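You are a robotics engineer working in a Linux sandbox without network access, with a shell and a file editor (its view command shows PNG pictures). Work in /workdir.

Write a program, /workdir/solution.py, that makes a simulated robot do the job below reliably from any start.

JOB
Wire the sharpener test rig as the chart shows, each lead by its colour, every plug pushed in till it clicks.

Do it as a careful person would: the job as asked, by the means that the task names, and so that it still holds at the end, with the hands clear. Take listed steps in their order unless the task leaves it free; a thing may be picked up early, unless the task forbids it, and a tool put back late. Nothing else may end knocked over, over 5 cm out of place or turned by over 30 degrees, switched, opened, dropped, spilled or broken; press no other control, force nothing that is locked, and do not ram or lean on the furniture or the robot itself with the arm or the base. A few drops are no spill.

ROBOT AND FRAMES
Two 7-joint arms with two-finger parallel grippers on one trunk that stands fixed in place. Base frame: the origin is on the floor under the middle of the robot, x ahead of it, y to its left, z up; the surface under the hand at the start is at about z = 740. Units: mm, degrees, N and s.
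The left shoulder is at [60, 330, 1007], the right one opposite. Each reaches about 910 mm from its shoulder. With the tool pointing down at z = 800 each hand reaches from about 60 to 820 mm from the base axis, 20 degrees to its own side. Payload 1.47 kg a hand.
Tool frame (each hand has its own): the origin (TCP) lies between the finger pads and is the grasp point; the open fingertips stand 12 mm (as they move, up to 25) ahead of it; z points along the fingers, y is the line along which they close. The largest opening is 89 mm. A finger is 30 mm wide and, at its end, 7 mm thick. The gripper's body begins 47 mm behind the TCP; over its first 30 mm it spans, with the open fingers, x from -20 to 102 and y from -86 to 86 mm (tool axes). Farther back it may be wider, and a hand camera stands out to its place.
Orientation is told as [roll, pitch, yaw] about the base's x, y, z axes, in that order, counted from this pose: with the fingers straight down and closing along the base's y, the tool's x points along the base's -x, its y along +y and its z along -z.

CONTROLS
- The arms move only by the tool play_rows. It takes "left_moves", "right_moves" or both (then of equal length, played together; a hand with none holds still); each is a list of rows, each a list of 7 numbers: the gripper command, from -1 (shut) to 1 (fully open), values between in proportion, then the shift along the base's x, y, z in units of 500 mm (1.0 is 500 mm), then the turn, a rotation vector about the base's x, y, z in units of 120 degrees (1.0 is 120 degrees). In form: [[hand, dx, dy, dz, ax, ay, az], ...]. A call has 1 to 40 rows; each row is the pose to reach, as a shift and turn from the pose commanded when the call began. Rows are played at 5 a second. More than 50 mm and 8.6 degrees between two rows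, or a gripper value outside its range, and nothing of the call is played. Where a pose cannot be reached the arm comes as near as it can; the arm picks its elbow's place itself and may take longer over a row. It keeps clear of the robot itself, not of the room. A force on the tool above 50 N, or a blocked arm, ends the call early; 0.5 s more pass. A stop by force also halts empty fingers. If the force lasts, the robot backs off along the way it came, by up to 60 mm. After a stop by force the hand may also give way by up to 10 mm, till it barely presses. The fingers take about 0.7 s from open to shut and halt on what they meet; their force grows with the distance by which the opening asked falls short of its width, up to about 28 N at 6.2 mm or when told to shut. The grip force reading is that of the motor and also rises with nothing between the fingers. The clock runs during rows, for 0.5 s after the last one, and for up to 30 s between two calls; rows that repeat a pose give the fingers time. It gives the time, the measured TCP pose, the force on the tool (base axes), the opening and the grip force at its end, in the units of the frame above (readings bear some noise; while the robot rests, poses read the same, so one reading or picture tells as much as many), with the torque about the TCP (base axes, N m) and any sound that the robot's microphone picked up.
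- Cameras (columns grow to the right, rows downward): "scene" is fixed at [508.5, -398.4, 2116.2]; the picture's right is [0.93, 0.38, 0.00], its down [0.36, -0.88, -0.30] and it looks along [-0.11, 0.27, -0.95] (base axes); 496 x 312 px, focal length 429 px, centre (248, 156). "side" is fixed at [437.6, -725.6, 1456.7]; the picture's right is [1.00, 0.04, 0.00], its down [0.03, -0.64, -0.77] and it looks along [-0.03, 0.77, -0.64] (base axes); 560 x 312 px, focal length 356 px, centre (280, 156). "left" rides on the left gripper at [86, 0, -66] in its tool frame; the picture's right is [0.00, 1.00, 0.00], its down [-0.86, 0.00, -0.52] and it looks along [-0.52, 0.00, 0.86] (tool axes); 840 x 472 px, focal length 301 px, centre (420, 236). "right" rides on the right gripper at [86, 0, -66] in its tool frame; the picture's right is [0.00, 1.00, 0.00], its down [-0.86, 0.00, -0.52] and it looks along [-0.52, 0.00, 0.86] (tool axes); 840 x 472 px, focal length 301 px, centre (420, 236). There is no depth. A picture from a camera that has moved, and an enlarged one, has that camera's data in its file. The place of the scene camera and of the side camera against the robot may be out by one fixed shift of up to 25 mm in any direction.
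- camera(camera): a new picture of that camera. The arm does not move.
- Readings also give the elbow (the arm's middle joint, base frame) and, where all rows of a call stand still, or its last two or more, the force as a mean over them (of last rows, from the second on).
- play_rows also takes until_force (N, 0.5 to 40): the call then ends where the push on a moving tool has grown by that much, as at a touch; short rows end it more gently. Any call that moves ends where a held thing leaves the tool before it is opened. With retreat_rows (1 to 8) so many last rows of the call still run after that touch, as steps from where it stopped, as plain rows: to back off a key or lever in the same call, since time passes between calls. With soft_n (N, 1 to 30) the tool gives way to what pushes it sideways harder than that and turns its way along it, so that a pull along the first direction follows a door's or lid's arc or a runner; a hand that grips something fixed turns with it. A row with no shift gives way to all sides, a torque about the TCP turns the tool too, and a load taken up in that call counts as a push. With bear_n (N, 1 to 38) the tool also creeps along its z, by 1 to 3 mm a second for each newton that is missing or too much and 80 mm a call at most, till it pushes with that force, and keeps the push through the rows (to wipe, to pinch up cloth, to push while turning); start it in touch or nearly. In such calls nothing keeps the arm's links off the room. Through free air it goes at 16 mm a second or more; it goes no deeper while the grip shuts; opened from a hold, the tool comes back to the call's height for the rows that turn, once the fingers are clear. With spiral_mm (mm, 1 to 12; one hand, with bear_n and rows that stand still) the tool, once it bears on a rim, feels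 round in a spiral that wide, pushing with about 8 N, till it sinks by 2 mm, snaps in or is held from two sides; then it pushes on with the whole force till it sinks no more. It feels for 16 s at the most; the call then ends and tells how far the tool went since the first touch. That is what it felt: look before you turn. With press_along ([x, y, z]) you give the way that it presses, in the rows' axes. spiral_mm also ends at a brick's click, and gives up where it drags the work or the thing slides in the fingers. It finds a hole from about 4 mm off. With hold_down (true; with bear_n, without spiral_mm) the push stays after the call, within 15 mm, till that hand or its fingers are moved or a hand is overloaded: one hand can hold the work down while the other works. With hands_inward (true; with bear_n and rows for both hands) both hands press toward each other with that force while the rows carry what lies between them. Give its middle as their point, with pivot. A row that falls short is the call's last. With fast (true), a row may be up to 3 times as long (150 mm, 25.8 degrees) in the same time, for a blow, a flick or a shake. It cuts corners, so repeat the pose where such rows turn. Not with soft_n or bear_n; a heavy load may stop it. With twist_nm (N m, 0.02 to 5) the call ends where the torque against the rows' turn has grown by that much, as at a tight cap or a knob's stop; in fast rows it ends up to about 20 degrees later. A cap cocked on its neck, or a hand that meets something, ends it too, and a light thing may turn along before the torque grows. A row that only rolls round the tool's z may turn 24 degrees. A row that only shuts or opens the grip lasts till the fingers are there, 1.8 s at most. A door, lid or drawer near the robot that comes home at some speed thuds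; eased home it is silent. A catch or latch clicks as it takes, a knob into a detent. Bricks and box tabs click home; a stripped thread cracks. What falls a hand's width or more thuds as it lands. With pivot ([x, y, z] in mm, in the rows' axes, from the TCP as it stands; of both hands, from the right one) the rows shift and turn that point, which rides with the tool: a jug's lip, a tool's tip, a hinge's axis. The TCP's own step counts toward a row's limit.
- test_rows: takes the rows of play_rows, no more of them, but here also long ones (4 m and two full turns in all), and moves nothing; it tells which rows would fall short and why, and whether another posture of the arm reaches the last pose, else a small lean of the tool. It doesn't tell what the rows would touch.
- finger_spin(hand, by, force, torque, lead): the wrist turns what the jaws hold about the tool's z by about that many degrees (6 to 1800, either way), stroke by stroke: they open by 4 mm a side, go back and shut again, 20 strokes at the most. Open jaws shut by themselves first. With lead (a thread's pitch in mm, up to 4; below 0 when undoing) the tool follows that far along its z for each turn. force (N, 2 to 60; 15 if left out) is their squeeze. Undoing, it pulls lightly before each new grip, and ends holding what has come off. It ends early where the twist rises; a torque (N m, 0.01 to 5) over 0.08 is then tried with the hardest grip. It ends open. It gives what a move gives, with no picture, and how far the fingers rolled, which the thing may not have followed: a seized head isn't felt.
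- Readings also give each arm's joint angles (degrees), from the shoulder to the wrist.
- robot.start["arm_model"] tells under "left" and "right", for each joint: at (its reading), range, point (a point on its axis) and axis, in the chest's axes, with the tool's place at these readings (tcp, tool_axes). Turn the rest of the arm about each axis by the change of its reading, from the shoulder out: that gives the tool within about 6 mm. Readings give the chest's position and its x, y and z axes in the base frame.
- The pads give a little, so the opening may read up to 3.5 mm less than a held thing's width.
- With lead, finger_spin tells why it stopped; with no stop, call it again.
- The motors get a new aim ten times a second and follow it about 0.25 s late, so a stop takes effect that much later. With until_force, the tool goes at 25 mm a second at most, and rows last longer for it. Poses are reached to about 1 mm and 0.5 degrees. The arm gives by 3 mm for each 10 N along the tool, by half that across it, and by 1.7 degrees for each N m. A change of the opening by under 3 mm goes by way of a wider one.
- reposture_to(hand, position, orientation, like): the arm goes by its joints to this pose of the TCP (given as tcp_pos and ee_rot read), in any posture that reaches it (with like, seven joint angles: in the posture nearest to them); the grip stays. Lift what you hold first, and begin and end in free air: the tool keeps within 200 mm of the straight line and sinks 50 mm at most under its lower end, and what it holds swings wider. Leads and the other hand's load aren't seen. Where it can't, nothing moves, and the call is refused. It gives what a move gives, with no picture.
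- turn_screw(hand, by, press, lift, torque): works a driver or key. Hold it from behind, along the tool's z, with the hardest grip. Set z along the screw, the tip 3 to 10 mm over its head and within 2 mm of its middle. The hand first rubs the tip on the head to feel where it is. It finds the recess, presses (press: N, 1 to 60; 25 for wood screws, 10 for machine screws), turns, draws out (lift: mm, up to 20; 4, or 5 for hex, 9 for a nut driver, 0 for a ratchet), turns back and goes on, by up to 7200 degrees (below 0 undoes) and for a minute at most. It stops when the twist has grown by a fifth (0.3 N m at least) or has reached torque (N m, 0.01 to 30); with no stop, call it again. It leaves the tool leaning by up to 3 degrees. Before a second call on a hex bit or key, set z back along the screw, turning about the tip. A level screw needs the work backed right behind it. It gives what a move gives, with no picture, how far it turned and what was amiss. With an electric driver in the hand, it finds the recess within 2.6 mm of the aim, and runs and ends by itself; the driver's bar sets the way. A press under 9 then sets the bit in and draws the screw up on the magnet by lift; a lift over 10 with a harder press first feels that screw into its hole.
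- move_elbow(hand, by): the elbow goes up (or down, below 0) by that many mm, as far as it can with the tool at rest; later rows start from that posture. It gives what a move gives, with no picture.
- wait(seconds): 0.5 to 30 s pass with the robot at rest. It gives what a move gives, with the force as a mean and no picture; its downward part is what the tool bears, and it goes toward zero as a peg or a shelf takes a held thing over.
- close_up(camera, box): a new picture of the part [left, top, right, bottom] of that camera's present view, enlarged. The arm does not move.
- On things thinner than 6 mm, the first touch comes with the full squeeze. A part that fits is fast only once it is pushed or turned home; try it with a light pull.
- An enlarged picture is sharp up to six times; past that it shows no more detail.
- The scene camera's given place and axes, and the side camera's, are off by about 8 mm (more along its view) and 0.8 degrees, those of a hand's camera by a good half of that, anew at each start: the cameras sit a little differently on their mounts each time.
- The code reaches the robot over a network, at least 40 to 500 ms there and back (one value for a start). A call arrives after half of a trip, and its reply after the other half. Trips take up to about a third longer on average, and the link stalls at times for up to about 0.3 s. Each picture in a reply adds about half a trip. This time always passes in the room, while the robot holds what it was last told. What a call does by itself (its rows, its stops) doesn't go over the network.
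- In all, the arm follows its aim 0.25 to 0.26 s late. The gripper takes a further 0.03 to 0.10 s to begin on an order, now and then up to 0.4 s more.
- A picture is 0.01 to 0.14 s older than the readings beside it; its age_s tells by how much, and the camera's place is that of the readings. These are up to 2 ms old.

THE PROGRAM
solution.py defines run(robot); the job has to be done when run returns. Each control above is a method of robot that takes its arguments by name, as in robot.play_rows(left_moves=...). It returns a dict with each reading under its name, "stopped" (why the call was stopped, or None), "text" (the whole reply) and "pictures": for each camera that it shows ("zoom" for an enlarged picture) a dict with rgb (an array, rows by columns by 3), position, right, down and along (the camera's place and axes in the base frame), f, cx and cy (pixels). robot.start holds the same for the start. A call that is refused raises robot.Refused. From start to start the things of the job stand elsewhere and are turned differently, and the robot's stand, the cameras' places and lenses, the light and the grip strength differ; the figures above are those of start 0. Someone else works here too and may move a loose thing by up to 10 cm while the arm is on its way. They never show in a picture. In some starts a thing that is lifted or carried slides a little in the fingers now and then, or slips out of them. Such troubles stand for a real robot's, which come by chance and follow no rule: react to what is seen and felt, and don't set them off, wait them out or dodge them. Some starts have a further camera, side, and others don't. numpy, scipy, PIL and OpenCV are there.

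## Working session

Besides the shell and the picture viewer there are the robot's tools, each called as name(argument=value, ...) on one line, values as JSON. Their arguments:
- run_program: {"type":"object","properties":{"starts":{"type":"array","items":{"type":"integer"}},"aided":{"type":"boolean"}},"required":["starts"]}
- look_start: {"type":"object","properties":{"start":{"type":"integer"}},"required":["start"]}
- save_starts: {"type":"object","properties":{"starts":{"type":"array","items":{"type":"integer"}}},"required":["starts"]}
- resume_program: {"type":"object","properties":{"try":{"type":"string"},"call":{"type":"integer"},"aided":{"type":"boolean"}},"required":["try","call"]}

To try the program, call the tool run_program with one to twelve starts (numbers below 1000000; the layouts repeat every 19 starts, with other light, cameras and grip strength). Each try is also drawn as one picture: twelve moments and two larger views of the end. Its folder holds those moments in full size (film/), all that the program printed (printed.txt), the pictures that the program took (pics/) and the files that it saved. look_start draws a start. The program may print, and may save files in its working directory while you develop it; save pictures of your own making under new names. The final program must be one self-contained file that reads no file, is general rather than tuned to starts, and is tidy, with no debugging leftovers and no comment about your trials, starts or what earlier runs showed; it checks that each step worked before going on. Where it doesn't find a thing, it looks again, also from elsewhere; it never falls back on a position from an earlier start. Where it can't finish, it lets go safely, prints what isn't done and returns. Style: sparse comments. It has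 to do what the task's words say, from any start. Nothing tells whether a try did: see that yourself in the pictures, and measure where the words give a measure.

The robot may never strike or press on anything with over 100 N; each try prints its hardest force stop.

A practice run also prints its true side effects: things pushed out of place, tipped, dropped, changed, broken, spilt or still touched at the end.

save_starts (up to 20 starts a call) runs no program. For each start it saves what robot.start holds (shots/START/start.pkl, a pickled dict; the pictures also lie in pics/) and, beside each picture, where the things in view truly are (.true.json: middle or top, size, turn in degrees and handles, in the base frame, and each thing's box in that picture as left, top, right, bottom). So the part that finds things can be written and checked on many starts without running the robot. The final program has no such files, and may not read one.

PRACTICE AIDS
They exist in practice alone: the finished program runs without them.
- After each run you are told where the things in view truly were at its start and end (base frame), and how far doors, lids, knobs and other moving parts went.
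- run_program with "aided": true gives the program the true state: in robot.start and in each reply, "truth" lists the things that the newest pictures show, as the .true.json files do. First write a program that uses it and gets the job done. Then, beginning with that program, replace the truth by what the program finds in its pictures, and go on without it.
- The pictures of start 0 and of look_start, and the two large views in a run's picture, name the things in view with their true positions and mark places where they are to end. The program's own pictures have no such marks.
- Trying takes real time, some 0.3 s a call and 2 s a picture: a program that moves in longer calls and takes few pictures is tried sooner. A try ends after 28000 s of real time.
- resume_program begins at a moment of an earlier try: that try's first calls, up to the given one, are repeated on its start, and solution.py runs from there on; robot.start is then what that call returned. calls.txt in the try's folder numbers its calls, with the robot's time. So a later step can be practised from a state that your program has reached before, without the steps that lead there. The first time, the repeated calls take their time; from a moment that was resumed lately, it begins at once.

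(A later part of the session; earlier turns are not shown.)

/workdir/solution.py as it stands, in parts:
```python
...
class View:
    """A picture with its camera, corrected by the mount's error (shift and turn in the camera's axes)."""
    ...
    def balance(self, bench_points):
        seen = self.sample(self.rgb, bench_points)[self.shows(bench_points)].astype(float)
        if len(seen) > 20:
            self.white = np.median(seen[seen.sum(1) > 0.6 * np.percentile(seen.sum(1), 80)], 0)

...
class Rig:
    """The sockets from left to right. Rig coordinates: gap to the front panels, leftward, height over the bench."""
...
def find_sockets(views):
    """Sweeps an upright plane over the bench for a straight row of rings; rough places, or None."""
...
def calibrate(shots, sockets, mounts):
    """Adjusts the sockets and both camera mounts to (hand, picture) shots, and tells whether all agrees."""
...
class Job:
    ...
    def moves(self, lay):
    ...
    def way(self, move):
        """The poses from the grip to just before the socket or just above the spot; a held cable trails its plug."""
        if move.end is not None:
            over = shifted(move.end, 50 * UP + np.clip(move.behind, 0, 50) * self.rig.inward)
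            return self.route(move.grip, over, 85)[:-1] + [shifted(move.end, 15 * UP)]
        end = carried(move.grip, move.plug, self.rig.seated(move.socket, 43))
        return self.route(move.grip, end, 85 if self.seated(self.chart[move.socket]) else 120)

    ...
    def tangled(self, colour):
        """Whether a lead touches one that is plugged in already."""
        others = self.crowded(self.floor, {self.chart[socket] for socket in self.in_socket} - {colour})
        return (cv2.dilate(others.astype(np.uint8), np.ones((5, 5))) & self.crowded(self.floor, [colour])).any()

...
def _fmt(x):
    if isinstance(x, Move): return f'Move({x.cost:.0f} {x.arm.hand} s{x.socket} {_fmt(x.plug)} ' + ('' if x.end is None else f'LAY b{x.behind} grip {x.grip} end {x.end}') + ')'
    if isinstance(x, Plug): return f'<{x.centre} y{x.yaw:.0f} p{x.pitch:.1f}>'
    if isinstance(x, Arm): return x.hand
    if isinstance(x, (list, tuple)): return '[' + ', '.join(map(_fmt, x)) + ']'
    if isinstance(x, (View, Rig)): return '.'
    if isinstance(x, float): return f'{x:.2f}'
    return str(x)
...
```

```bash
cd /workdir; cat > t15.py <<'E'
import pickle, time, types, sys
exec(open('solution.py').read())
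find_plugs=_find
F={0:(524,0),1:(574,-50),2:(525,0),3:(577,150),4:(572,-50),5:(630,5),6:(679,55),7:(521,-5),8:(619,50),9:(526,-50),10:(575,0),11:(626,155),12:(671,55),13:(678,40),14:(525,5),15:(530,50),16:(675,150),17:(576,55),18:(525,100)}
for r in ('011_start2','011_start0','011_start16'):
    start, log = pickle.load(open(f'runs/{r}/log.pkl','rb'))
    shots=[(kw['camera'], r['pictures'][kw['camera']]) for n,kw,r,t in log[:13] if n=='camera']
    t=time.time()
    s=find_sockets([View(p) for _,p in shots[:2]]); print(s[:,:2].T.tolist())
    _,m,ok=calibrate(shots,s,{'left':np.zeros(6),'right':np.zeros(6)})
    s=find_sockets([View(p,m[h]) for h,p in shots[:2]+shots[-2:]])
    rig,m,ok=calibrate(shots,s,m); print(rig.sockets[:,1],rig.origin,m,ok,time.time()-t)
for n in (0,4,9,16):
    start = pickle.load(open(f'shots/{n}/start.pkl','rb'))
    sockets=np.array([[F[n][0],F[n][1]+y,785.] for y in (290,190,130,30,-30,-135,-195,-310)])
    job = Job(types.SimpleNamespace(start=start)); job.rig = Rig(sockets); job.chart = ('red', 'yellow', 'red', 'green', 'yellow', 'blue', 'green', 'blue')
    job.views = [View(start['pictures'][h]) for h in ('left', 'right')]
    for v in job.views: v.balance(job.bench_points)
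    for lay in (False, True):
        t = time.time(); moves = sorted(job.moves(lay), key=lambda m: m.cost); print(n,time.time() - t, len(moves))
        for m in [m for m in moves if (m.end is not None) == lay][:6 if not lay else 2]: print('   ', _fmt(m))
print(np.array(job.way([m for m in moves if m.behind>30][0])), job.tangled('red'))
E
python3 t15.py
```

```text
[[530.0, 540.0, 540.0, 530.0, 530.0, 530.0, 530.0, 538.0], [282.0, 202.0, 140.0, 17.0, -44.0, -151.0, -212.0, -313.0]]
[ 289.7  189.6  129.6   29.7  -30.1 -135.2 -195.3 -310.4] [525.3  -4.  739.5] {'left': array([ 9.1, -5.3,  3.1, -0.1,  0. , -0. ]), 'right': array([-0.9, -5.6,  0.9,  0.6,  0.1, -0.2])} True 8.839193105697632
[[520.0, 528.0, 528.0, 520.0, 526.0, 526.0, 518.0, 526.0], [293.0, 192.0, 132.0, 29.0, -31.0, -138.0, -197.0, -316.0]]
[ 290.1  189.7  129.7   29.7  -30.4 -135.4 -195.3 -310.4] [524.9  -4.  740.1] {'left': array([-2.5,  2.2,  8.1,  0.1,  0.1, -0.1]), 'right': array([ 1.7, -0.4,  5.2,  0.2,  0.3, -0.1])} True 7.640313625335693
[[678.0, 664.0, 680.0, 664.0, 664.0, 666.0, 666.0, 666.0], [448.0, 343.0, 285.0, 183.0, 123.0, 20.0, -39.0, -153.0]]
[ 439.6  339.4  279.2  179.1  118.8   13.7  -46.4 -161.5] [674.8 145.2 738.7] {'left': array([ 0.4, -6.3,  5. , -0.2, -0.5,  0.3]), 'right': array([-4.9,  1.1,  0.3, -0.3, -0.5,  0.1])} True 7.18360161781311
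0 2.6609699726104736 30
    Move(168 right s4 <[443.4 160.7 740.7] y34 p0.8> )
    Move(192 left s4 <[443.4 160.7 740.7] y34 p0.8> )
    Move(221 right s7 <[ 427.2 -145.1  743.1] y19 p-0.5> )
    Move(412 right s5 <[387.7 -41.  742.2] y21 p-1.0> )
    Move(423 left s1 <[381.6 248.2 745.2] y30 p10.0> )
    Move(430 right s1 <[381.6 248.2 745.2] y30 p10.0> )
0 21.294642448425293 1335
    Move(700 right s5 <[387.7 -41.  742.2] y21 p-1.0> LAY b0 grip [387.7 -41.  766.    0.   20.7] end [ 403. -149.  766.    0.    0.])
    Move(700 right s5 <[387.7 -41.  742.2] y21 p-1.0> LAY b0 grip [387.7 -41.  766.    0.  200.7] end [ 403. -149.  766.    0.  180.])
4 3.762450933456421 30
    Move(225 left s0 <[486.7 -60.  754.6] y11 p0.8> )
    Move(296 right s0 <[486.7 -60.  754.6] y11 p0.8> )
    Move(350 right s4 <[410.8   0.1 752.7] y21 p0.4> )
    Move(380 left s1 <[371.2 101.2 751.7] y21 p1.2> )
    Move(396 left s4 <[410.8   0.1 752.7] y21 p0.4> )
    Move(405 right s7 <[ 464.4 -225.3  759. ] y-2 p1.0> )
4 29.65390372276306 1501
    Move(727 right s0 <[486.7 -60.  754.6] y11 p0.8> LAY b0 grip [486.7 -60.  766.    0.   11. ] end [451. 185. 766.   0.  -0.])
    Move(730 left s0 <[486.7 -60.  754.6] y11 p0.8> LAY b0 grip [486.7 -60.  766.    0.   11. ] end [451. 185. 766.   0.  -0.])
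9 3.506143808364868 30
    Move(279 right s7 <[ 426.7 -201.7  749.9] y-9 p0.8> )
    Move(335 right s4 <[452.9 104.9 747.6] y0 p0.9> )
    Move(365 left s4 <[452.9 104.9 747.6] y0 p0.9> )
    Move(371 left s0 <[470.4  63.9 746.4] y-23 p0.7> )
    Move(410 right s0 <[470.4  63.9 746.4] y-23 p0.7> )
    Move(417 right s5 <[443.  -94.2 748.3] y-9 p0.2> )
9 27.78607678413391 1387
    Move(700 right s5 <[443.  -94.2 748.3] y-9 p0.2> LAY b0 grip [443.  -94.2 766.    0.   -8.6] end [ 396. -109.  766.    0.   -0.])
    Move(730 left s5 <[443.  -94.2 748.3] y-9 p0.2> LAY b0 grip [443.  -94.2 766.    0.   -8.6] end [ 396. -109.  766.    0.   -0.])
16 4.062443017959595 22
    Move(210 right s7 <[533.3  66.7 755.8] y10 p1.1> )
    Move(375 left s7 <[533.3  66.7 755.8] y10 p1.1> )
    Move(580 right s5 <[533.3  66.7 755.8] y10 p1.1> )
    Move(596 left s5 <[533.3  66.7 755.8] y10 p1.1> )
    Move(713 left s1 <[593.3 315.2 755.2] y17 p0.4> )
    Move(713 left s4 <[626.3 211.6 755.3] y18 p2.1> )
16 17.969990491867065 688
    Move(700 right s7 <[533.3  66.7 755.8] y10 p1.1> LAY b0 grip [533.3  66.7 766.    0.    9.9] end [ 554. -122.  766.    0.    0.])
    Move(700 right s7 <[533.3  66.7 755.8] y10 p1.1> LAY b0 grip [533.3  66.7 766.    0.  189.9] end [ 554. -122.  766.    0.  180.])
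[[ 498.7   62.8  832.     0.    -2.1]
 [ 554.  -122.   832.     0.     0. ]
 [ 554.  -122.   832.     0.     0. ]
 [ 519.  -122.   781.     0.     0. ]] False
```

```bash
cd /workdir && ls && wc -l src/*.py && cat build.sh && cat src/a_vision.py
```

```text
__pycache__
base.py
build.sh
cal0.pkl
cal1.pkl
cal16.pkl
cal18.pkl
devrec.py
exp1.py
exp2.py
exp3.py
exp4.py
exp5.py
exp6.py
exp7.py
exp8.py
held.pkl
kin.py
mont.py
pics
runs
shots
show.py
solution.py
src
src_old
src_v1
start0
t1.py
t10.py
t11.py
t12.py
t13.py
t14.py
t15.py
t16.py
t17.py
t18.py
t19.py
t2.py
t20.py
t3.py
t4.py
t5.py
t6.py
t7.py
t8.py
t9.py
v
  450 src/a_vision.py
  182 src/b_motion.py
  444 src/c_job.py
 1076 total
#!/bin/sh
cd /workdir
if [ "$1" = final ]; then cat src/a_vision.py src/b_motion.py src/c_job.py > solution.py; else cat src/a_vision.py src/b_motion.py src/c_job.py devrec.py > solution.py; fi
python3 -m py_compile solution.py
"""Wires the sharpener test rig as its chart shows.

The hand cameras are calibrated on the sockets and read the chart. Then each plug in turn is found,
gripped from above, measured in the fingers and pushed into its socket till it clicks.
Units are mm, degrees and N. A hand pose is [x, y, z, tilt, yaw]; tilt leans the fingers forward.
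"""
from collections import Counter
from dataclasses import dataclass
from functools import cache, cached_property
from itertools import combinations, permutations
from operator import itemgetter

import cv2
import numpy as np
from scipy.optimize import least_squares
from scipy.spatial.transform import Rotation

first = itemgetter(0)

UP = np.array([0.0, 0.0, 1.0])
BENCH_Z = 740
SOCKETS, SOCKET_HEIGHT, SOCKET_SPACING = 8, 45, 40

# Hue and saturation of the leads, white-balanced on the bench.
COLOURS = {'red': (3, 0.64), 'yellow': (49, 0.67), 'green': (130, 0.48), 'blue': (221, 0.54)}

# A plug's profile as (station, radius), counted from the middle of its body towards the pin.
BODY = ((-15.1, 6.0), (-14.1, 7.0), (14.1, 7.0), (15.1, 6.2))
RELIEF = ((-25, 2.85), (-15, 4.2))
CABLE_STUB = ((-41, 2.0), (-25, 2.0))
PLUG_RADIUS, SHOULDER, PIN_TIP, TAIL = 7, 15, 45, -25
CABLE_LENGTH = 340

# The hand camera in tool axes.
CAMERA_PLACE = np.array([86.0, 0.0, -66.0])
CAMERA_AXES = np.array([[0, 1, 0], [-0.856, 0, -0.517], [-0.517, 0, 0.856]]).T

# The gripper's corners in tool axes at the working opening, and the tallest instrument.
GRIPPER = np.array([(x, side * y, z) for side in (1, -1) for x, y, z in (
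    (-15, 19, 25), (15, 19, 25), (-15, 47, -36), (-20, 64, -47), (20, 64, -47), (20, 64, -110), (104, 25, -47),
    (104, 25, -100), (-54, 0, -78), (-48, 27, -78), (-27, 48, -78))], float)
BOX_HEIGHT = 150
FINGER_REACH, OPENING, TILT = 25, 20, 14
CARRY_HEIGHT, TRAVEL_Z = 92, 1000


class Trouble(Exception):
    """The job cannot go on."""


def heading(yaw):
    return np.array([np.cos(np.radians(yaw)), np.sin(np.radians(yaw)), 0.0])


def wrap(angle):
    return (angle + 180) % 360 - 180


def turn(vector):
    return cv2.Rodrigues(np.radians(np.asarray(vector, float)))[0]


def grid(*axes):
    return np.stack(np.meshgrid(*axes, indexing='ij'), -1).astype(float)


def lookup(image, pixels):
    flat = pixels.reshape(-1, pixels.shape[-2], 2).astype(np.float32)
    found = cv2.remap(image, flat[..., 0], flat[..., 1], cv2.INTER_LINEAR)
    return found.reshape(pixels.shape[:-1] + image.shape[2:])


def peak(scores):
    """The best score and its place (row, column), to a fraction of a cell."""
    place = np.array(np.unravel_index(scores.argmax(), scores.shape), float)
    row, column = place.astype(int)
    for axis, (line, i) in enumerate(((scores[:, column], row), (scores[row], column))):
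        if 0 < i < len(line) - 1:
            place[axis] += 0.5 * (line[i - 1] - line[i + 1]) / (line[i - 1] - 2 * line[i] + line[i + 1] - 1e-9)
    return float(scores.max()), place


class View:
    """A picture with its camera, corrected by the mount's error (shift and turn in the camera's axes)."""

    def __init__(self, picture, mount=np.zeros(6), white=None):
        axes = np.column_stack([picture[key] for key in ('right', 'down', 'along')])
        self.eye = np.asarray(picture['position']) + axes @ mount[:3]
        self.axes = axes @ turn(mount[3:])
        self.f, self.middle = picture['f'], np.array([picture['cx'], picture['cy']]) - 0.5
        self.rgb, self.white = picture['rgb'], white

    def project(self, points):
        local = (points - self.eye) @ self.axes
        return self.middle + self.f * local[..., :2] / np.maximum(local[..., 2:], 1.0)

    def scale(self, point):
        """Pixels to the mm."""
        return self.f / max((point - self.eye) @ self.axes[:, 2], 1.0)

    def shows(self, points):
        pixels = self.project(points)
        return ((pixels >= 1) & (pixels <= np.array(self.rgb.shape[1::-1]) - 2)).all(-1)

    def sample(self, image, points):
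        return lookup(image, self.project(points))

    def balance(self, bench_points):
        seen = self.sample(self.rgb, bench_points)[self.shows(bench_points)].astype(float)
        if len(seen) > 20:
            self.white = np.median(seen[seen.sum(1) > 0.6 * np.percentile(seen.sum(1), 80)], 0)

    @cached_property
    def grey(self):
        r, g, b = cv2.split(self.rgb)
        return np.minimum(np.minimum(r, g), b).astype(np.float32)

    @cached_property
    def tints(self):
        """For each colour, how much of it each pixel holds (about 0 to 1)."""
        r, g, b = cv2.split(cv2.GaussianBlur((self.rgb / self.white).astype(np.float32), (0, 0), 0.6))
        chroma, hue = cv2.cartToPolar(r - (g + b) / 2, 0.866 * (g - b), angleInDegrees=True)
        saturation = chroma / (np.maximum(np.maximum(r, g), b) + 0.3)
        return {name: np.clip(saturation / full, 0, 1.2) * np.clip((24 - abs(wrap(hue - own))) / 10, 0, 1)
                for name, (own, full) in COLOURS.items()}


class Rig:
    """The sockets from left to right. Rig coordinates: gap to the front panels, leftward, height over the bench."""

    def __init__(self, sockets):
        self.sockets = np.array(sockets)
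        middle = self.sockets.mean(0)
        slope = np.polyfit(self.sockets[:, 1], self.sockets[:, 0], 1)[0]
        self.yaw = -np.degrees(np.arctan(slope))
        self.inward, self.left = heading(self.yaw), heading(self.yaw + 90)
        self.origin = middle - SOCKET_HEIGHT * UP
        self.axes = np.array([-self.inward, self.left, UP])
        self.bench = self.origin[2]
        self.across = self.local(self.sockets)[:, 1]

    def at(self, coordinates):
        return self.origin + np.asarray(coordinates, float) @ self.axes

    def local(self, points):
        return (points - self.origin) @ self.axes.T

    def seated(self, socket, out=0):
        return Plug(self.at([SHOULDER + out, self.across[socket], SOCKET_HEIGHT]), self.yaw)


@cache
def ring_shapes(cell):
    steps = np.arange(-13, 13.1, cell)
    radius = np.hypot(*np.meshgrid(steps, steps)).astype(np.float32)
    ring, collar, hole = (np.clip((edge - radius) / max(cell, 0.8) + 0.5, 0, 1) for edge in (10, 5, 3.2))
    return ring - 0.5 * collar - 0.7 * hole, -0.4 * ring - 0.6 * hole


def ring_scores(image, cell):
    """How well a socket (a light or a dark ring round a hole) explains each patch of a head-on picture."""
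    return np.maximum(*(cv2.matchTemplate(image, shape, cv2.TM_CCOEFF_NORMED) for shape in ring_shapes(cell)))


def find_sockets(views):
    """Sweeps an upright plane over the bench for a straight row of rings; rough places, or None."""
    xs, ys = np.arange(400, 840, 2.0), np.arange(-600, 700, 1.0)
    scores = np.zeros((len(xs), len(ys)), np.float32)
    for view in views:
        lens = np.array([[view.f, 0, view.middle[0]], [0, view.f, view.middle[1]], [0, 0, 1]]) @ view.axes.T
        for row, x in zip(scores, xs):
            corner = np.array([x, ys[0], BENCH_Z + SOCKET_HEIGHT - 13])
            plane = lens @ np.column_stack([[0, 1, 0], UP, corner - view.eye])
            strip = cv2.warpPerspective(view.grey, plane, (len(ys), 27), flags=cv2.INTER_LINEAR | cv2.WARP_INVERSE_MAP)
            row[13:-13] = np.maximum(row[13:-13], ring_scores(strip, 1.0)[0])
    rows, columns = np.nonzero((scores > 0.62) & (scores == cv2.dilate(scores, np.ones((21, 2 * SOCKET_SPACING - 15)))))
    rings, worth = np.column_stack([xs[rows], ys[columns]]), scores[rows, columns] ** 4
    best, best_worth = None, 0
    for slope in np.arange(-0.2, 0.21, 0.01):
        offsets = rings[:, 0] - slope * rings[:, 1]
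        for offset in offsets:
            fit = worth * np.clip(1 - ((offsets - offset) / 25) ** 2, 0, 1)
            chosen = np.argsort(-fit)[:SOCKETS]
            if np.count_nonzero(fit) >= SOCKETS and fit[chosen].sum() > best_worth:
                best, best_worth = rings[chosen], fit[chosen].sum()
    if best is None:
        return None
    return np.column_stack([best[np.argsort(-best[:, 1])], np.full(SOCKETS, BENCH_Z + SOCKET_HEIGHT)])


def sight_socket(view, rig, socket, reach):
    """The pixel at which a socket shows near its expected place, or None."""
    cell = 0.5
    steps = np.arange(-reach - 13, reach + 13.1, cell)
    patch = rig.sockets[socket] + grid([0], steps, steps)[0] @ rig.axes
    if not view.shows(patch[2 * reach:-2 * reach, 2 * reach:-2 * reach]).all():
        return None
    score, place = peak(ring_scores(view.sample(view.grey, patch), cell))
    if score < 0.8 or abs(place * cell - reach).max() > reach - 1:
        return None
    return view.project(rig.sockets[socket] + np.r_[0, place * cell - reach] @ rig.axes)


def calibrate(shots, sockets, mounts):
    """Adjusts the sockets and both camera mounts to (hand, picture) shots, and tells whether all agrees."""
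    rig = Rig(sockets)

    def unpack(x):
        return {'left': x[:6], 'right': x[6:12]}, x[12:].reshape(-1, 3)

    def errors(x):
        trial, places = unpack(x)
        pixels = np.array([View(picture, trial[hand]).project(places) for hand, picture in shots])
        local = Rig(places).local(places)
        return np.concatenate([(pixels[seen] - sighted[seen]).ravel() / 0.25, x[:12] / np.tile([6] * 3 + [0.6] * 3, 2),
                               local[:, 0] / 0.3, (local[:, 2] - SOCKET_HEIGHT) / 0.3, (places - sockets).ravel() / 30])

    for reach in (22, 8, 4):
        sighted = np.full((len(shots), SOCKETS, 2), np.nan)
        for i, (hand, picture) in enumerate(shots):
            view = View(picture, mounts[hand])
            for socket in range(SOCKETS):
                pixel = sight_socket(view, rig, socket, reach)
                sighted[i, socket] = np.nan if pixel is None else pixel
        seen = np.isfinite(sighted[..., 0])
        result = least_squares(errors, np.r_[mounts['left'], mounts['right'], rig.sockets.ravel()], loss='soft_l1')
        mounts, places = unpack(result.x)
        rig = Rig(places)
    doubt = np.sqrt(np.diag(np.linalg.inv(result.jac.T @ result.jac)))
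    sure = (seen.sum(0).min() >= 2 and doubt.max() < 1 and np.median(abs(result.fun[:2 * seen.sum()])) < 2
            and np.diff(rig.across).max() < -SOCKET_SPACING)
    return rig, mounts, sure


def read_chart(view, rig):
    """The colour for each socket, from left to right: scans across the chart's lines for their order."""
    across, heights = np.arange(400, -400, -1.0), np.arange(30, 230, 2.0)
    votes = Counter()
    for slope in np.arange(-0.3, 0.31, 0.04):
        points = grid([-270], across, heights)[0].transpose(1, 0, 2)
        points[..., 2] += slope * across
        pixels = view.project(rig.at(points))
        tints = np.array([lookup(view.tints[name], pixels) for name in COLOURS])
        paper = lookup(view.grey, pixels)
        paper = paper > 0.7 * np.percentile(paper, 97)
        for row, white in zip(tints.transpose(1, 0, 2), paper):
            edges = np.flatnonzero(np.diff(np.r_[False, row.max(0) > 0.25, False])).reshape(-1, 2)
            order = tuple(list(COLOURS)[row[:, a:b].sum(1).argmax()] for a, b in edges
                          if 2 <= b - a <= 11 and white[max(a - 7, 0):a].any() and white[b:b + 7].any())
            if sorted(order) == sorted(2 * list(COLOURS)):
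                votes[order] += 1
    ranked = votes.most_common(2) + [(None, 0)] * 2
    return ranked[0][0] if ranked[0][1] >= max(6, 4 * ranked[1][1]) else None


@dataclass
class Plug:
    centre: np.ndarray
    yaw: float
    pitch: float = 0.0

    @cached_property
    def axes(self):
        """Rows: towards the pin, leftward, upward."""
        return (turn([0, 0, self.yaw]) @ turn([0, -self.pitch, 0])).T

    def station(self, along):
        return self.centre + np.multiply.outer(along, self.axes[0])

    def place(self, points):
        return self.centre + points @ self.axes

    def moved(self, step):
        return Plug(self.place(step[:3]), wrap(self.yaw + step[3]), self.pitch + step[4])

    def outline(self, view, profile):
        """The corners of a part's silhouette, in the plug's own axes."""
        angles = np.linspace(0, 2 * np.pi, 48, endpoint=False)
        rims = np.vstack([np.column_stack([np.full(48, along), radius * np.cos(angles), radius * np.sin(angles)])
                          for along, radius in profile])
        return rims[cv2.convexHull(view.project(self.place(rims)).astype(np.float32), returnPoints=False)[:, 0]]

    def paint(self, view, image, value, profiles, corner=(0, 0), margin=0):
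        for profile in profiles:
            grown = [(along + margin * np.sign(along - np.mean(profile, 0)[0]), r + margin) for along, r in profile]
            polygon = view.project(self.place(self.outline(view, grown))) - corner
            cv2.fillConvexPoly(image, np.round(polygon * 16).astype(np.int32), value, cv2.LINE_8, 4)
        return image


def match_plug(view, tint, plug, slack):
    """How like a plug the picture is within `slack` mm of this one, and the plug shifted to the best place."""
    scale, middle = view.scale(plug.centre), view.project(plug.centre)
    half, pad = round(36 * scale), max(round(slack * scale), 1)
    size = 2 * half + 1
    shape = plug.paint(view, np.zeros((size, size), np.float32), 1.0, (BODY, RELIEF, CABLE_STUB), middle - half, -0.4)
    shape = cv2.GaussianBlur(shape, (0, 0), 0.8)
    steps = np.arange(-half - pad, half + pad + 1)
    patch = lookup(tint, middle + grid(steps, steps)[..., ::-1])
    score, place = peak(cv2.matchTemplate(patch, shape, cv2.TM_CCOEFF_NORMED))
    ray = view.axes @ np.r_[(middle + place[::-1] - pad - view.middle) / view.f, 1]
    return score, Plug(view.eye + ray * (plug.centre[2] - view.eye[2]) / ray[2], plug.yaw, plug.pitch)


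def plug_edges(view, tint, plug, reach):
    """Points on the plug's outline (own axes), with the picture's edge beside each and the outline's normal."""
    points, normals = [], []
    for profile in (BODY, RELIEF):
        corners = plug.outline(view, profile)
        corners = np.vstack([corners, corners[:1]])
        pixels = view.project(plug.place(corners))
        run = np.r_[0, np.cumsum(np.linalg.norm(np.diff(pixels, axis=0), axis=1))]
        marks = np.arange(0, run[-1], view.scale(plug.centre))
        part = np.column_stack([np.interp(marks, run, column) for column in corners.T])
        pixels = view.project(plug.place(part))
        normal = (np.roll(pixels, -1, 0) - np.roll(pixels, 1, 0))[:, ::-1] * [1, -1]
        normal *= np.sign(((pixels - pixels.mean(0)) * normal).sum(1, keepdims=True))
        points.append(part)
        normals.append(normal / np.maximum(np.linalg.norm(normal, axis=1, keepdims=True), 1e-6))
    points, normals = np.vstack(points), np.vstack(normals)
    pixels = view.project(plug.place(points))
    offsets = np.linspace(-1, 1, 41) * max(reach * view.scale(plug.centre), 3)
    across = lookup(tint, pixels[:, None] + offsets[:, None] * normals[:, None])
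    inside, outside = across[:, :8].mean(1), across[:, -8:].mean(1)
    clear = (inside > 0.55) & (outside < 0.45) & (inside - outside > 0.35) & view.shows(plug.place(points))
    covered = np.clip((across - outside[:, None]) / np.maximum(inside - outside, 0.1)[:, None], 0, 1).mean(1)
    edges = pixels + normals * (offsets[0] * (1 - 2 * covered))[:, None]
    return points[clear], edges[clear], normals[clear]


def fit_plug(views, colour, plug, doubt, reaches=(4, 3, 2), flanks=True):
    """Fits the outline; `doubt` is that of [along, leftward, upward, yaw, pitch]. Also gives the length that fits."""
    def errors(step):
        trial, off = plug.moved(step * doubt), []
        for view, (points, edges, normals) in zip(views, found):
            scale = view.scale(plug.centre)
            apart = ((view.project(trial.place(points)) - edges) * normals).sum(1) - 0.15 * scale
            off.append(apart[flanks | (abs(normals[:, 0]) < 0.9)] / (0.4 + 0.15 * scale))
        return np.concatenate(off + [step])

    step = np.zeros(5)
    for reach in reaches:
        found = [plug_edges(view, view.tints[colour], plug.moved(step * doubt), reach) for view in views]
        result = least_squares(errors, step, loss='soft_l1')
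        step = result.x
    return plug.moved(step * doubt), np.count_nonzero(abs(result.fun[:-5]) < 2)


def spot_plugs(view, rig, colour, seated):
    """What looks like a plug on the bench in one view; the `seated` plugs are left out."""
    tint = view.tints[colour].copy()
    for plug in seated:
        plug.paint(view, tint, 0.0, (BODY, RELIEF), margin=2)
    points = rig.at(grid(np.arange(6, 380, 1.5), np.arange(-520, 650, 1.5), [PLUG_RADIUS])[:, :, 0])
    thick = cv2.blur(np.minimum(view.sample(tint, points), 0.8) / 0.8, (8, 8))
    thick = cv2.GaussianBlur(thick, (0, 0), 3)
    rows, columns = np.nonzero((thick > 0.45) & (thick == cv2.dilate(thick, np.ones((11, 11)))))
    for i in np.argsort(-thick[rows, columns])[:6]:
        seed = points[rows[i], columns[i]]
        score, plug = max((match_plug(view, tint, Plug(seed, yaw), 9) for yaw in range(-180, 180, 15)), key=first)
        if score > 0.6 and view.shows(plug.station(np.array([-40, 30]))).all():
            yield plug


def likeness(views, colour, plug, slack=1):
    scores = [match_plug(view, view.tints[colour], plug, slack)[0] for view in showing(views, plug)]
    return np.mean(scores) if scores else 0


def showing(views, plug):
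    return [view for view in views if view.shows(plug.station(np.array([-35, 20]))).all()]


def find_plugs(views, rig, colour, seated):
    """The loose plugs of a colour, from left to right."""
    found = []
    for view in views:
        for plug in spot_plugs(view, rig, colour, seated):
            if any(score > 0.9 and np.linalg.norm(plug.centre - other.centre) < 10 for score, other in found):
                continue
            ray = (view.eye - plug.centre) / (view.eye - plug.centre)[2]
            lift = max(range(0, 36, 4), key=lambda z: likeness(views, colour, Plug(plug.centre + z * ray, plug.yaw), 2)
                       - 0.002 * z)
            plug = Plug(plug.centre + lift * ray, plug.yaw)
            seen = showing(views, plug)
            if seen:
                doubt = np.array([6, 6, 2, 12, 3] if len(seen) > 1 else [6, 6, 0.1, 12, 0.1])
                plug = fit_plug(seen, colour, plug, doubt, (4, 3))[0]
                found.append((likeness(seen, colour, plug), plug))
    plugs = []
    for score, plug in sorted(found, key=first, reverse=True):
        if score > 0.75 and all(np.linalg.norm(plug.centre - other.centre) > 12 for other in plugs + seated):
            plugs.append(plug)
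    return sorted(plugs[:2 - len(seated)], key=lambda plug: -plug.centre @ rig.left)


def plug_in_socket(views, rig, colour, socket):
    """The plug that sticks in a socket, however deep, or None."""
    matches = [match_plug(view, view.tints[colour], rig.seated(socket, 12), 16) for view in views]
    matches = [(score, plug) for score, plug in matches
               if score > 0.7 and abs(rig.local(plug.centre)[1] - rig.across[socket]) < 4]
    if not matches:
        return None
    plug = rig.seated(socket, rig.local(max(matches, key=first)[1].centre)[0] - SHOULDER)
    return fit_plug(views, colour, plug, np.array([4, 0.3, 0.3, 1, 1]), (3, 3))[0]


def plug_in_fingers(view, colour, usual):
    """The held plug, which may have slid along or pitched from its `usual` place between the pads, or None."""
    tint = view.tints[colour]
    tint[:, abs(np.arange(tint.shape[1]) - view.project(usual.centre)[0]) > 9.5 * view.scale(usual.centre)] = 0
    for pitches in ([0], range(-35, 36, 7)):
        score, plug = max((match_plug(view, tint, Plug(usual.centre, usual.yaw, usual.pitch + pitch), 7)
                           for pitch in pitches), key=first)
        plug = Plug(usual.station((plug.centre - usual.centre) @ usual.axes[0]), usual.yaw, plug.pitch)
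        plug, length = fit_plug([view], colour, plug, np.array([10, 0, 0, 0, 15]), (3, 2, 1.2), flanks=False)
        if score > 0.72 and length >= 10:
            off = plug.pitch - usual.pitch
            return Plug(plug.centre, plug.yaw, usual.pitch + off ** 3 / (off ** 2 + 6))
    return None


def occupied(views, rig, places, colour, raised, behind=None):
    """Whether a lead lies at each place; a `raised` one may hang over it. The plug `behind` hides what is low."""
    heights = np.arange(2, 50 if raised else 13, 5)
    points = places[..., None, :] + np.multiply.outer(heights, UP)
    evidence = np.full(points.shape[:-1], np.nan)
    for view in views:
        ground = view.eye + (points - view.eye) * (view.eye[2] - rig.bench) / (view.eye[2] - points[..., 2:])
        seen = view.shows(points) & (rig.local(ground)[..., 0] > 0)
        if behind is not None:
            cover = behind.paint(view, np.zeros_like(view.grey), 1.0, (BODY, RELIEF, CABLE_STUB), margin=1.5)
            seen &= (view.sample(cover, points) < 0.1) | (heights > 14)
        evidence = np.fmin(evidence, np.where(seen, view.sample(view.tints[colour], points), np.nan))
    return (evidence > 0.3).any(-1)


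def trace_cable(views, rig, colour, plug):
    """Places on the bench and directions along the cable behind a plug, 10 mm apart."""
    point, yaw = plug.station(TAIL), plug.yaw
    point[2] = rig.bench + 4
    for _ in range(20):
        yaws = yaw + np.arange(-24, 25, 3)
        rays = point - np.array([heading(angle) for angle in yaws])[:, None] * np.arange(4, 19, 2.0)[:, None]
        scores = np.mean([view.sample(view.tints[colour], rays).mean(1) for view in showing(views, plug)], 0)
        if scores.max() < 0.3:
            return
        yaw = yaws[scores.argmax()]
        point = point - 10 * heading(yaw)
        yield point, yaw
```

```bash
cd /workdir && cat src/b_motion.py
```

```text
def tool_axes(tilt, yaw):
    return turn([0, 0, yaw]) @ turn([0, -tilt, 0]) @ np.diag([-1.0, 1.0, -1.0])


def fingertips_at(point, tilt, yaw):
    return np.r_[point - FINGER_REACH * tool_axes(tilt, yaw)[:, 2], tilt, yaw]


def fingertips(pose):
    return pose[:3] + FINGER_REACH * tool_axes(*pose[3:])[:, 2]


def shifted(pose, vector):
    return pose + np.r_[vector, 0, 0]


def carried(pose, plug, goal):
    """Where a hand at this pose ends if it takes the plug to the goal."""
    angle = wrap(goal.yaw - plug.yaw)
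    return np.r_[goal.centre + turn([0, 0, angle]) @ (pose[:3] - plug.centre), pose[3], pose[4] + angle]


def between(poses, step, swing):
    """The poses along a chain of straight moves, at most `step` mm and `swing` degrees apart."""
    chain = []
    for a, b in zip(poses, poses[1:]):
        count = int(np.ceil(max(np.linalg.norm(b[:3] - a[:3]) / step, np.linalg.norm(b[3:] - a[3:]) / swing, 1)))
        chain += [a + (b - a) * (k + 1) / count for k in range(count)]
    return chain


class Arm:
    def __init__(self, robot, hand):
        self.robot, self.hand = robot, hand
        self.side = 1 if hand == 'right' else -1
        self.shoulder = np.array(robot.start['arm_model'][hand]['point'][0]) + robot.start['chest position']
        self.mount, self.white, self.opening = np.zeros(6), None, 89
        self.parked = self.clicked = False
        self.note(robot.start)

    def note(self, reply):
        """Takes in a call's readings; False if the call was stopped or fell short."""
        self.position = np.array(reply[f'{self.hand}_tcp_pos'], float)
        rotation = Rotation.from_euler('xyz', reply[f'{self.hand}_ee_rot'], degrees=True).as_matrix()
        self.axes = rotation @ tool_axes(0, 0)
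        self.width = reply[f'{self.hand}_grip_width']
        self.force = np.array(reply[f'{self.hand}_wrist_force'], float)
        self.clicked |= 'snap' in str(reply.get('heard'))
        return not reply.get('stopped') and not any('out of reach' in key for key in reply)

    @property
    def pose(self):
        back = self.axes[:, 0]
        return np.r_[self.position, np.degrees([np.arcsin(-back[2]), np.arctan2(-back[1], -back[0])])]

    @property
    def grip(self):
        return 2 * self.opening / 89 - 1

    def stretch(self, pose):
        return np.linalg.norm(pose[:2] - self.shoulder[:2])

    def bearing(self, pose):
        return self.side * np.degrees(np.arctan2(*(pose[1::-1] - self.shoulder[1::-1])))

    def winding(self, poses):
        """How far the tool is turned outward from the arm's line at each pose; the wrist ends near 0 and 360."""
        angles = np.array([self.bearing(pose) - self.side * pose[4] for pose in poses])
        return angles - 360 * ((angles[0] + 40) // 360)

    def strain(self, poses):
        """How awkward the poses are for this arm; infinite if they are beyond it."""
        stretch, winding = np.array([self.stretch(pose) for pose in poses]), self.winding(poses)
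        if stretch.min() < 250 or stretch.max() > 770 or winding.min() < -28 or winding.max() > 315:
            return np.inf
        return max(stretch.max() - 620, 0) + max(340 - stretch.min(), 0) + 3 * max(20 - winding.min(), 0)

    def postures(self, poses):
        """Joint angles with the elbow up and swung out, the likelier first; swung out, the wrist winds further."""
        bearing, winding = self.bearing(poses[0]), self.winding(poses)
        up = [bearing, 10, 0, 120, 0, 60, max(winding[0] - 180, -170)]
        out = [bearing + 90, -45, -75, 120, -45, 85, winding[0] - 140]
        return [out, up] if winding.min() < 22 else [up, out]

    def above(self, pose):
        """A pose at travelling height over this one, drawn in to an easy reach."""
        place = self.shoulder[:2] + (pose[:2] - self.shoulder[:2]) * min(1, 650 / self.stretch(pose))
        return np.r_[place, max(pose[2], TRAVEL_Z), pose[3:]]

    def unwound(self, poses):
        """The poses from the present one on, the first reached by the shorter turn."""
        here = self.pose
        wound = 360 * round((poses[0][4] - here[4]) / 360)
        return [here] + [np.array(pose, float) - [0, 0, 0, 0, wound] for pose in poses]

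    def rows(self, chain):
        rows, last = [], np.zeros(3)
        for pose in chain:
            twist = Rotation.from_matrix(tool_axes(*pose[3:]) @ self.axes.T).as_rotvec(degrees=True)
            if np.linalg.norm(twist - last) > 180:
                twist *= 1 - 360 / np.linalg.norm(twist)
            last = twist
            rows.append([self.grip, *((pose[:3] - self.position) / 500).tolist(), *(twist / 120).tolist()])
        return rows

    def play(self, rows, **options):
        return self.note(self.robot.play_rows(**{f'{self.hand}_moves': rows}, **options))

    def reaches(self, poses):
        reply = self.robot.test_rows(**{f'{self.hand}_moves': self.rows(between(self.unwound(poses), 250, 40))})
        return not any('fall short' in key for key in reply)

    def move(self, poses, speed=220, **options):
        """Goes through the poses in straight lines; False if it was stopped or fell short."""
        chain = between(self.unwound(poses), speed / 5, 8)
        return all(self.play(self.rows(chain[i:i + 40]), **options) for i in range(0, len(chain), 40))

    def shift(self, vector, speed, **options):
        """Shifts the commanded pose, so that a load on the tool is kept."""
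        count = int(np.clip(np.ceil(np.linalg.norm(vector) * 5 / speed), 1, 40))
        return self.play([[self.grip, *(vector * (k + 1) / count / 500).tolist(), 0, 0, 0] for k in range(count)],
                         **options)

    def set_opening(self, opening):
        self.opening = opening
        self.play([[self.grip, 0, 0, 0, 0, 0, 0]])

    def reposture(self, pose, like):
        self.parked = False
        try:
            return self.note(self.robot.reposture_to(
                hand=self.hand, position=pose[:3].tolist(), like=[float(angle) for angle in like],
                orientation=[0.0, float(-pose[3]), float(wrap(pose[4]))]))
        except self.robot.Refused:
            return False

    def rise(self):
        if self.position[2] < TRAVEL_Z - 20:
            self.move([shifted(self.pose, 50 * UP + 8 * self.axes[:, 0]), self.above(self.pose)])

    def let_go(self):
        if self.opening == 0:
            self.set_opening(OPENING)
        self.rise()

    def travel(self, pose):
        self.rise()
        return any(self.reposture(pose, like) for like in self.postures([pose]))

    def park(self):
        self.parked = self.parked or self.travel(np.array([300, -560 * self.side, 1120, 0, -90.0 * self.side]))

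    def picture(self):
        return self.robot.camera(camera=self.hand)['pictures'][self.hand]

    def view(self, bench_points):
        view = View(self.picture(), self.mount, self.white)
        view.balance(bench_points)
        self.white = view.white
        return view

    def close_up(self, point, size):
        """An enlarged view, `size` pixels high, round a point."""
        lens = self.robot.start['pictures'][self.hand]
        local = (self.axes.T @ (point - self.position) - CAMERA_PLACE) @ CAMERA_AXES - self.mount[:3]
        height, width = lens['rgb'].shape[:2]
        half = np.array([size * width / height, size]) / 2
        middle = np.clip(lens['f'] * local[:2] / local[2] + [lens['cx'], lens['cy']], half, [width, height] - half)
        reply = self.robot.close_up(camera=self.hand, box=[int(edge) for edge in (*(middle - half), *(middle + half))])
        return View(reply['pictures']['zoom'], self.mount, self.white)


def move_together(robot, goals):
    """Moves both arms at once, each in a straight line to its pose."""
    ends = {arm: arm.unwound([pose]) for arm, pose in goals.items()}
    count = max(len(between(pair, 44, 8)) for pair in ends.values())
    reply = robot.play_rows(**{f'{arm.hand}_moves': arm.rows([a + (b - a) * (k + 1) / count for k in range(count)])
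                               for arm, (a, b) in ends.items()})
    for arm in goals:
        arm.note(reply)
```

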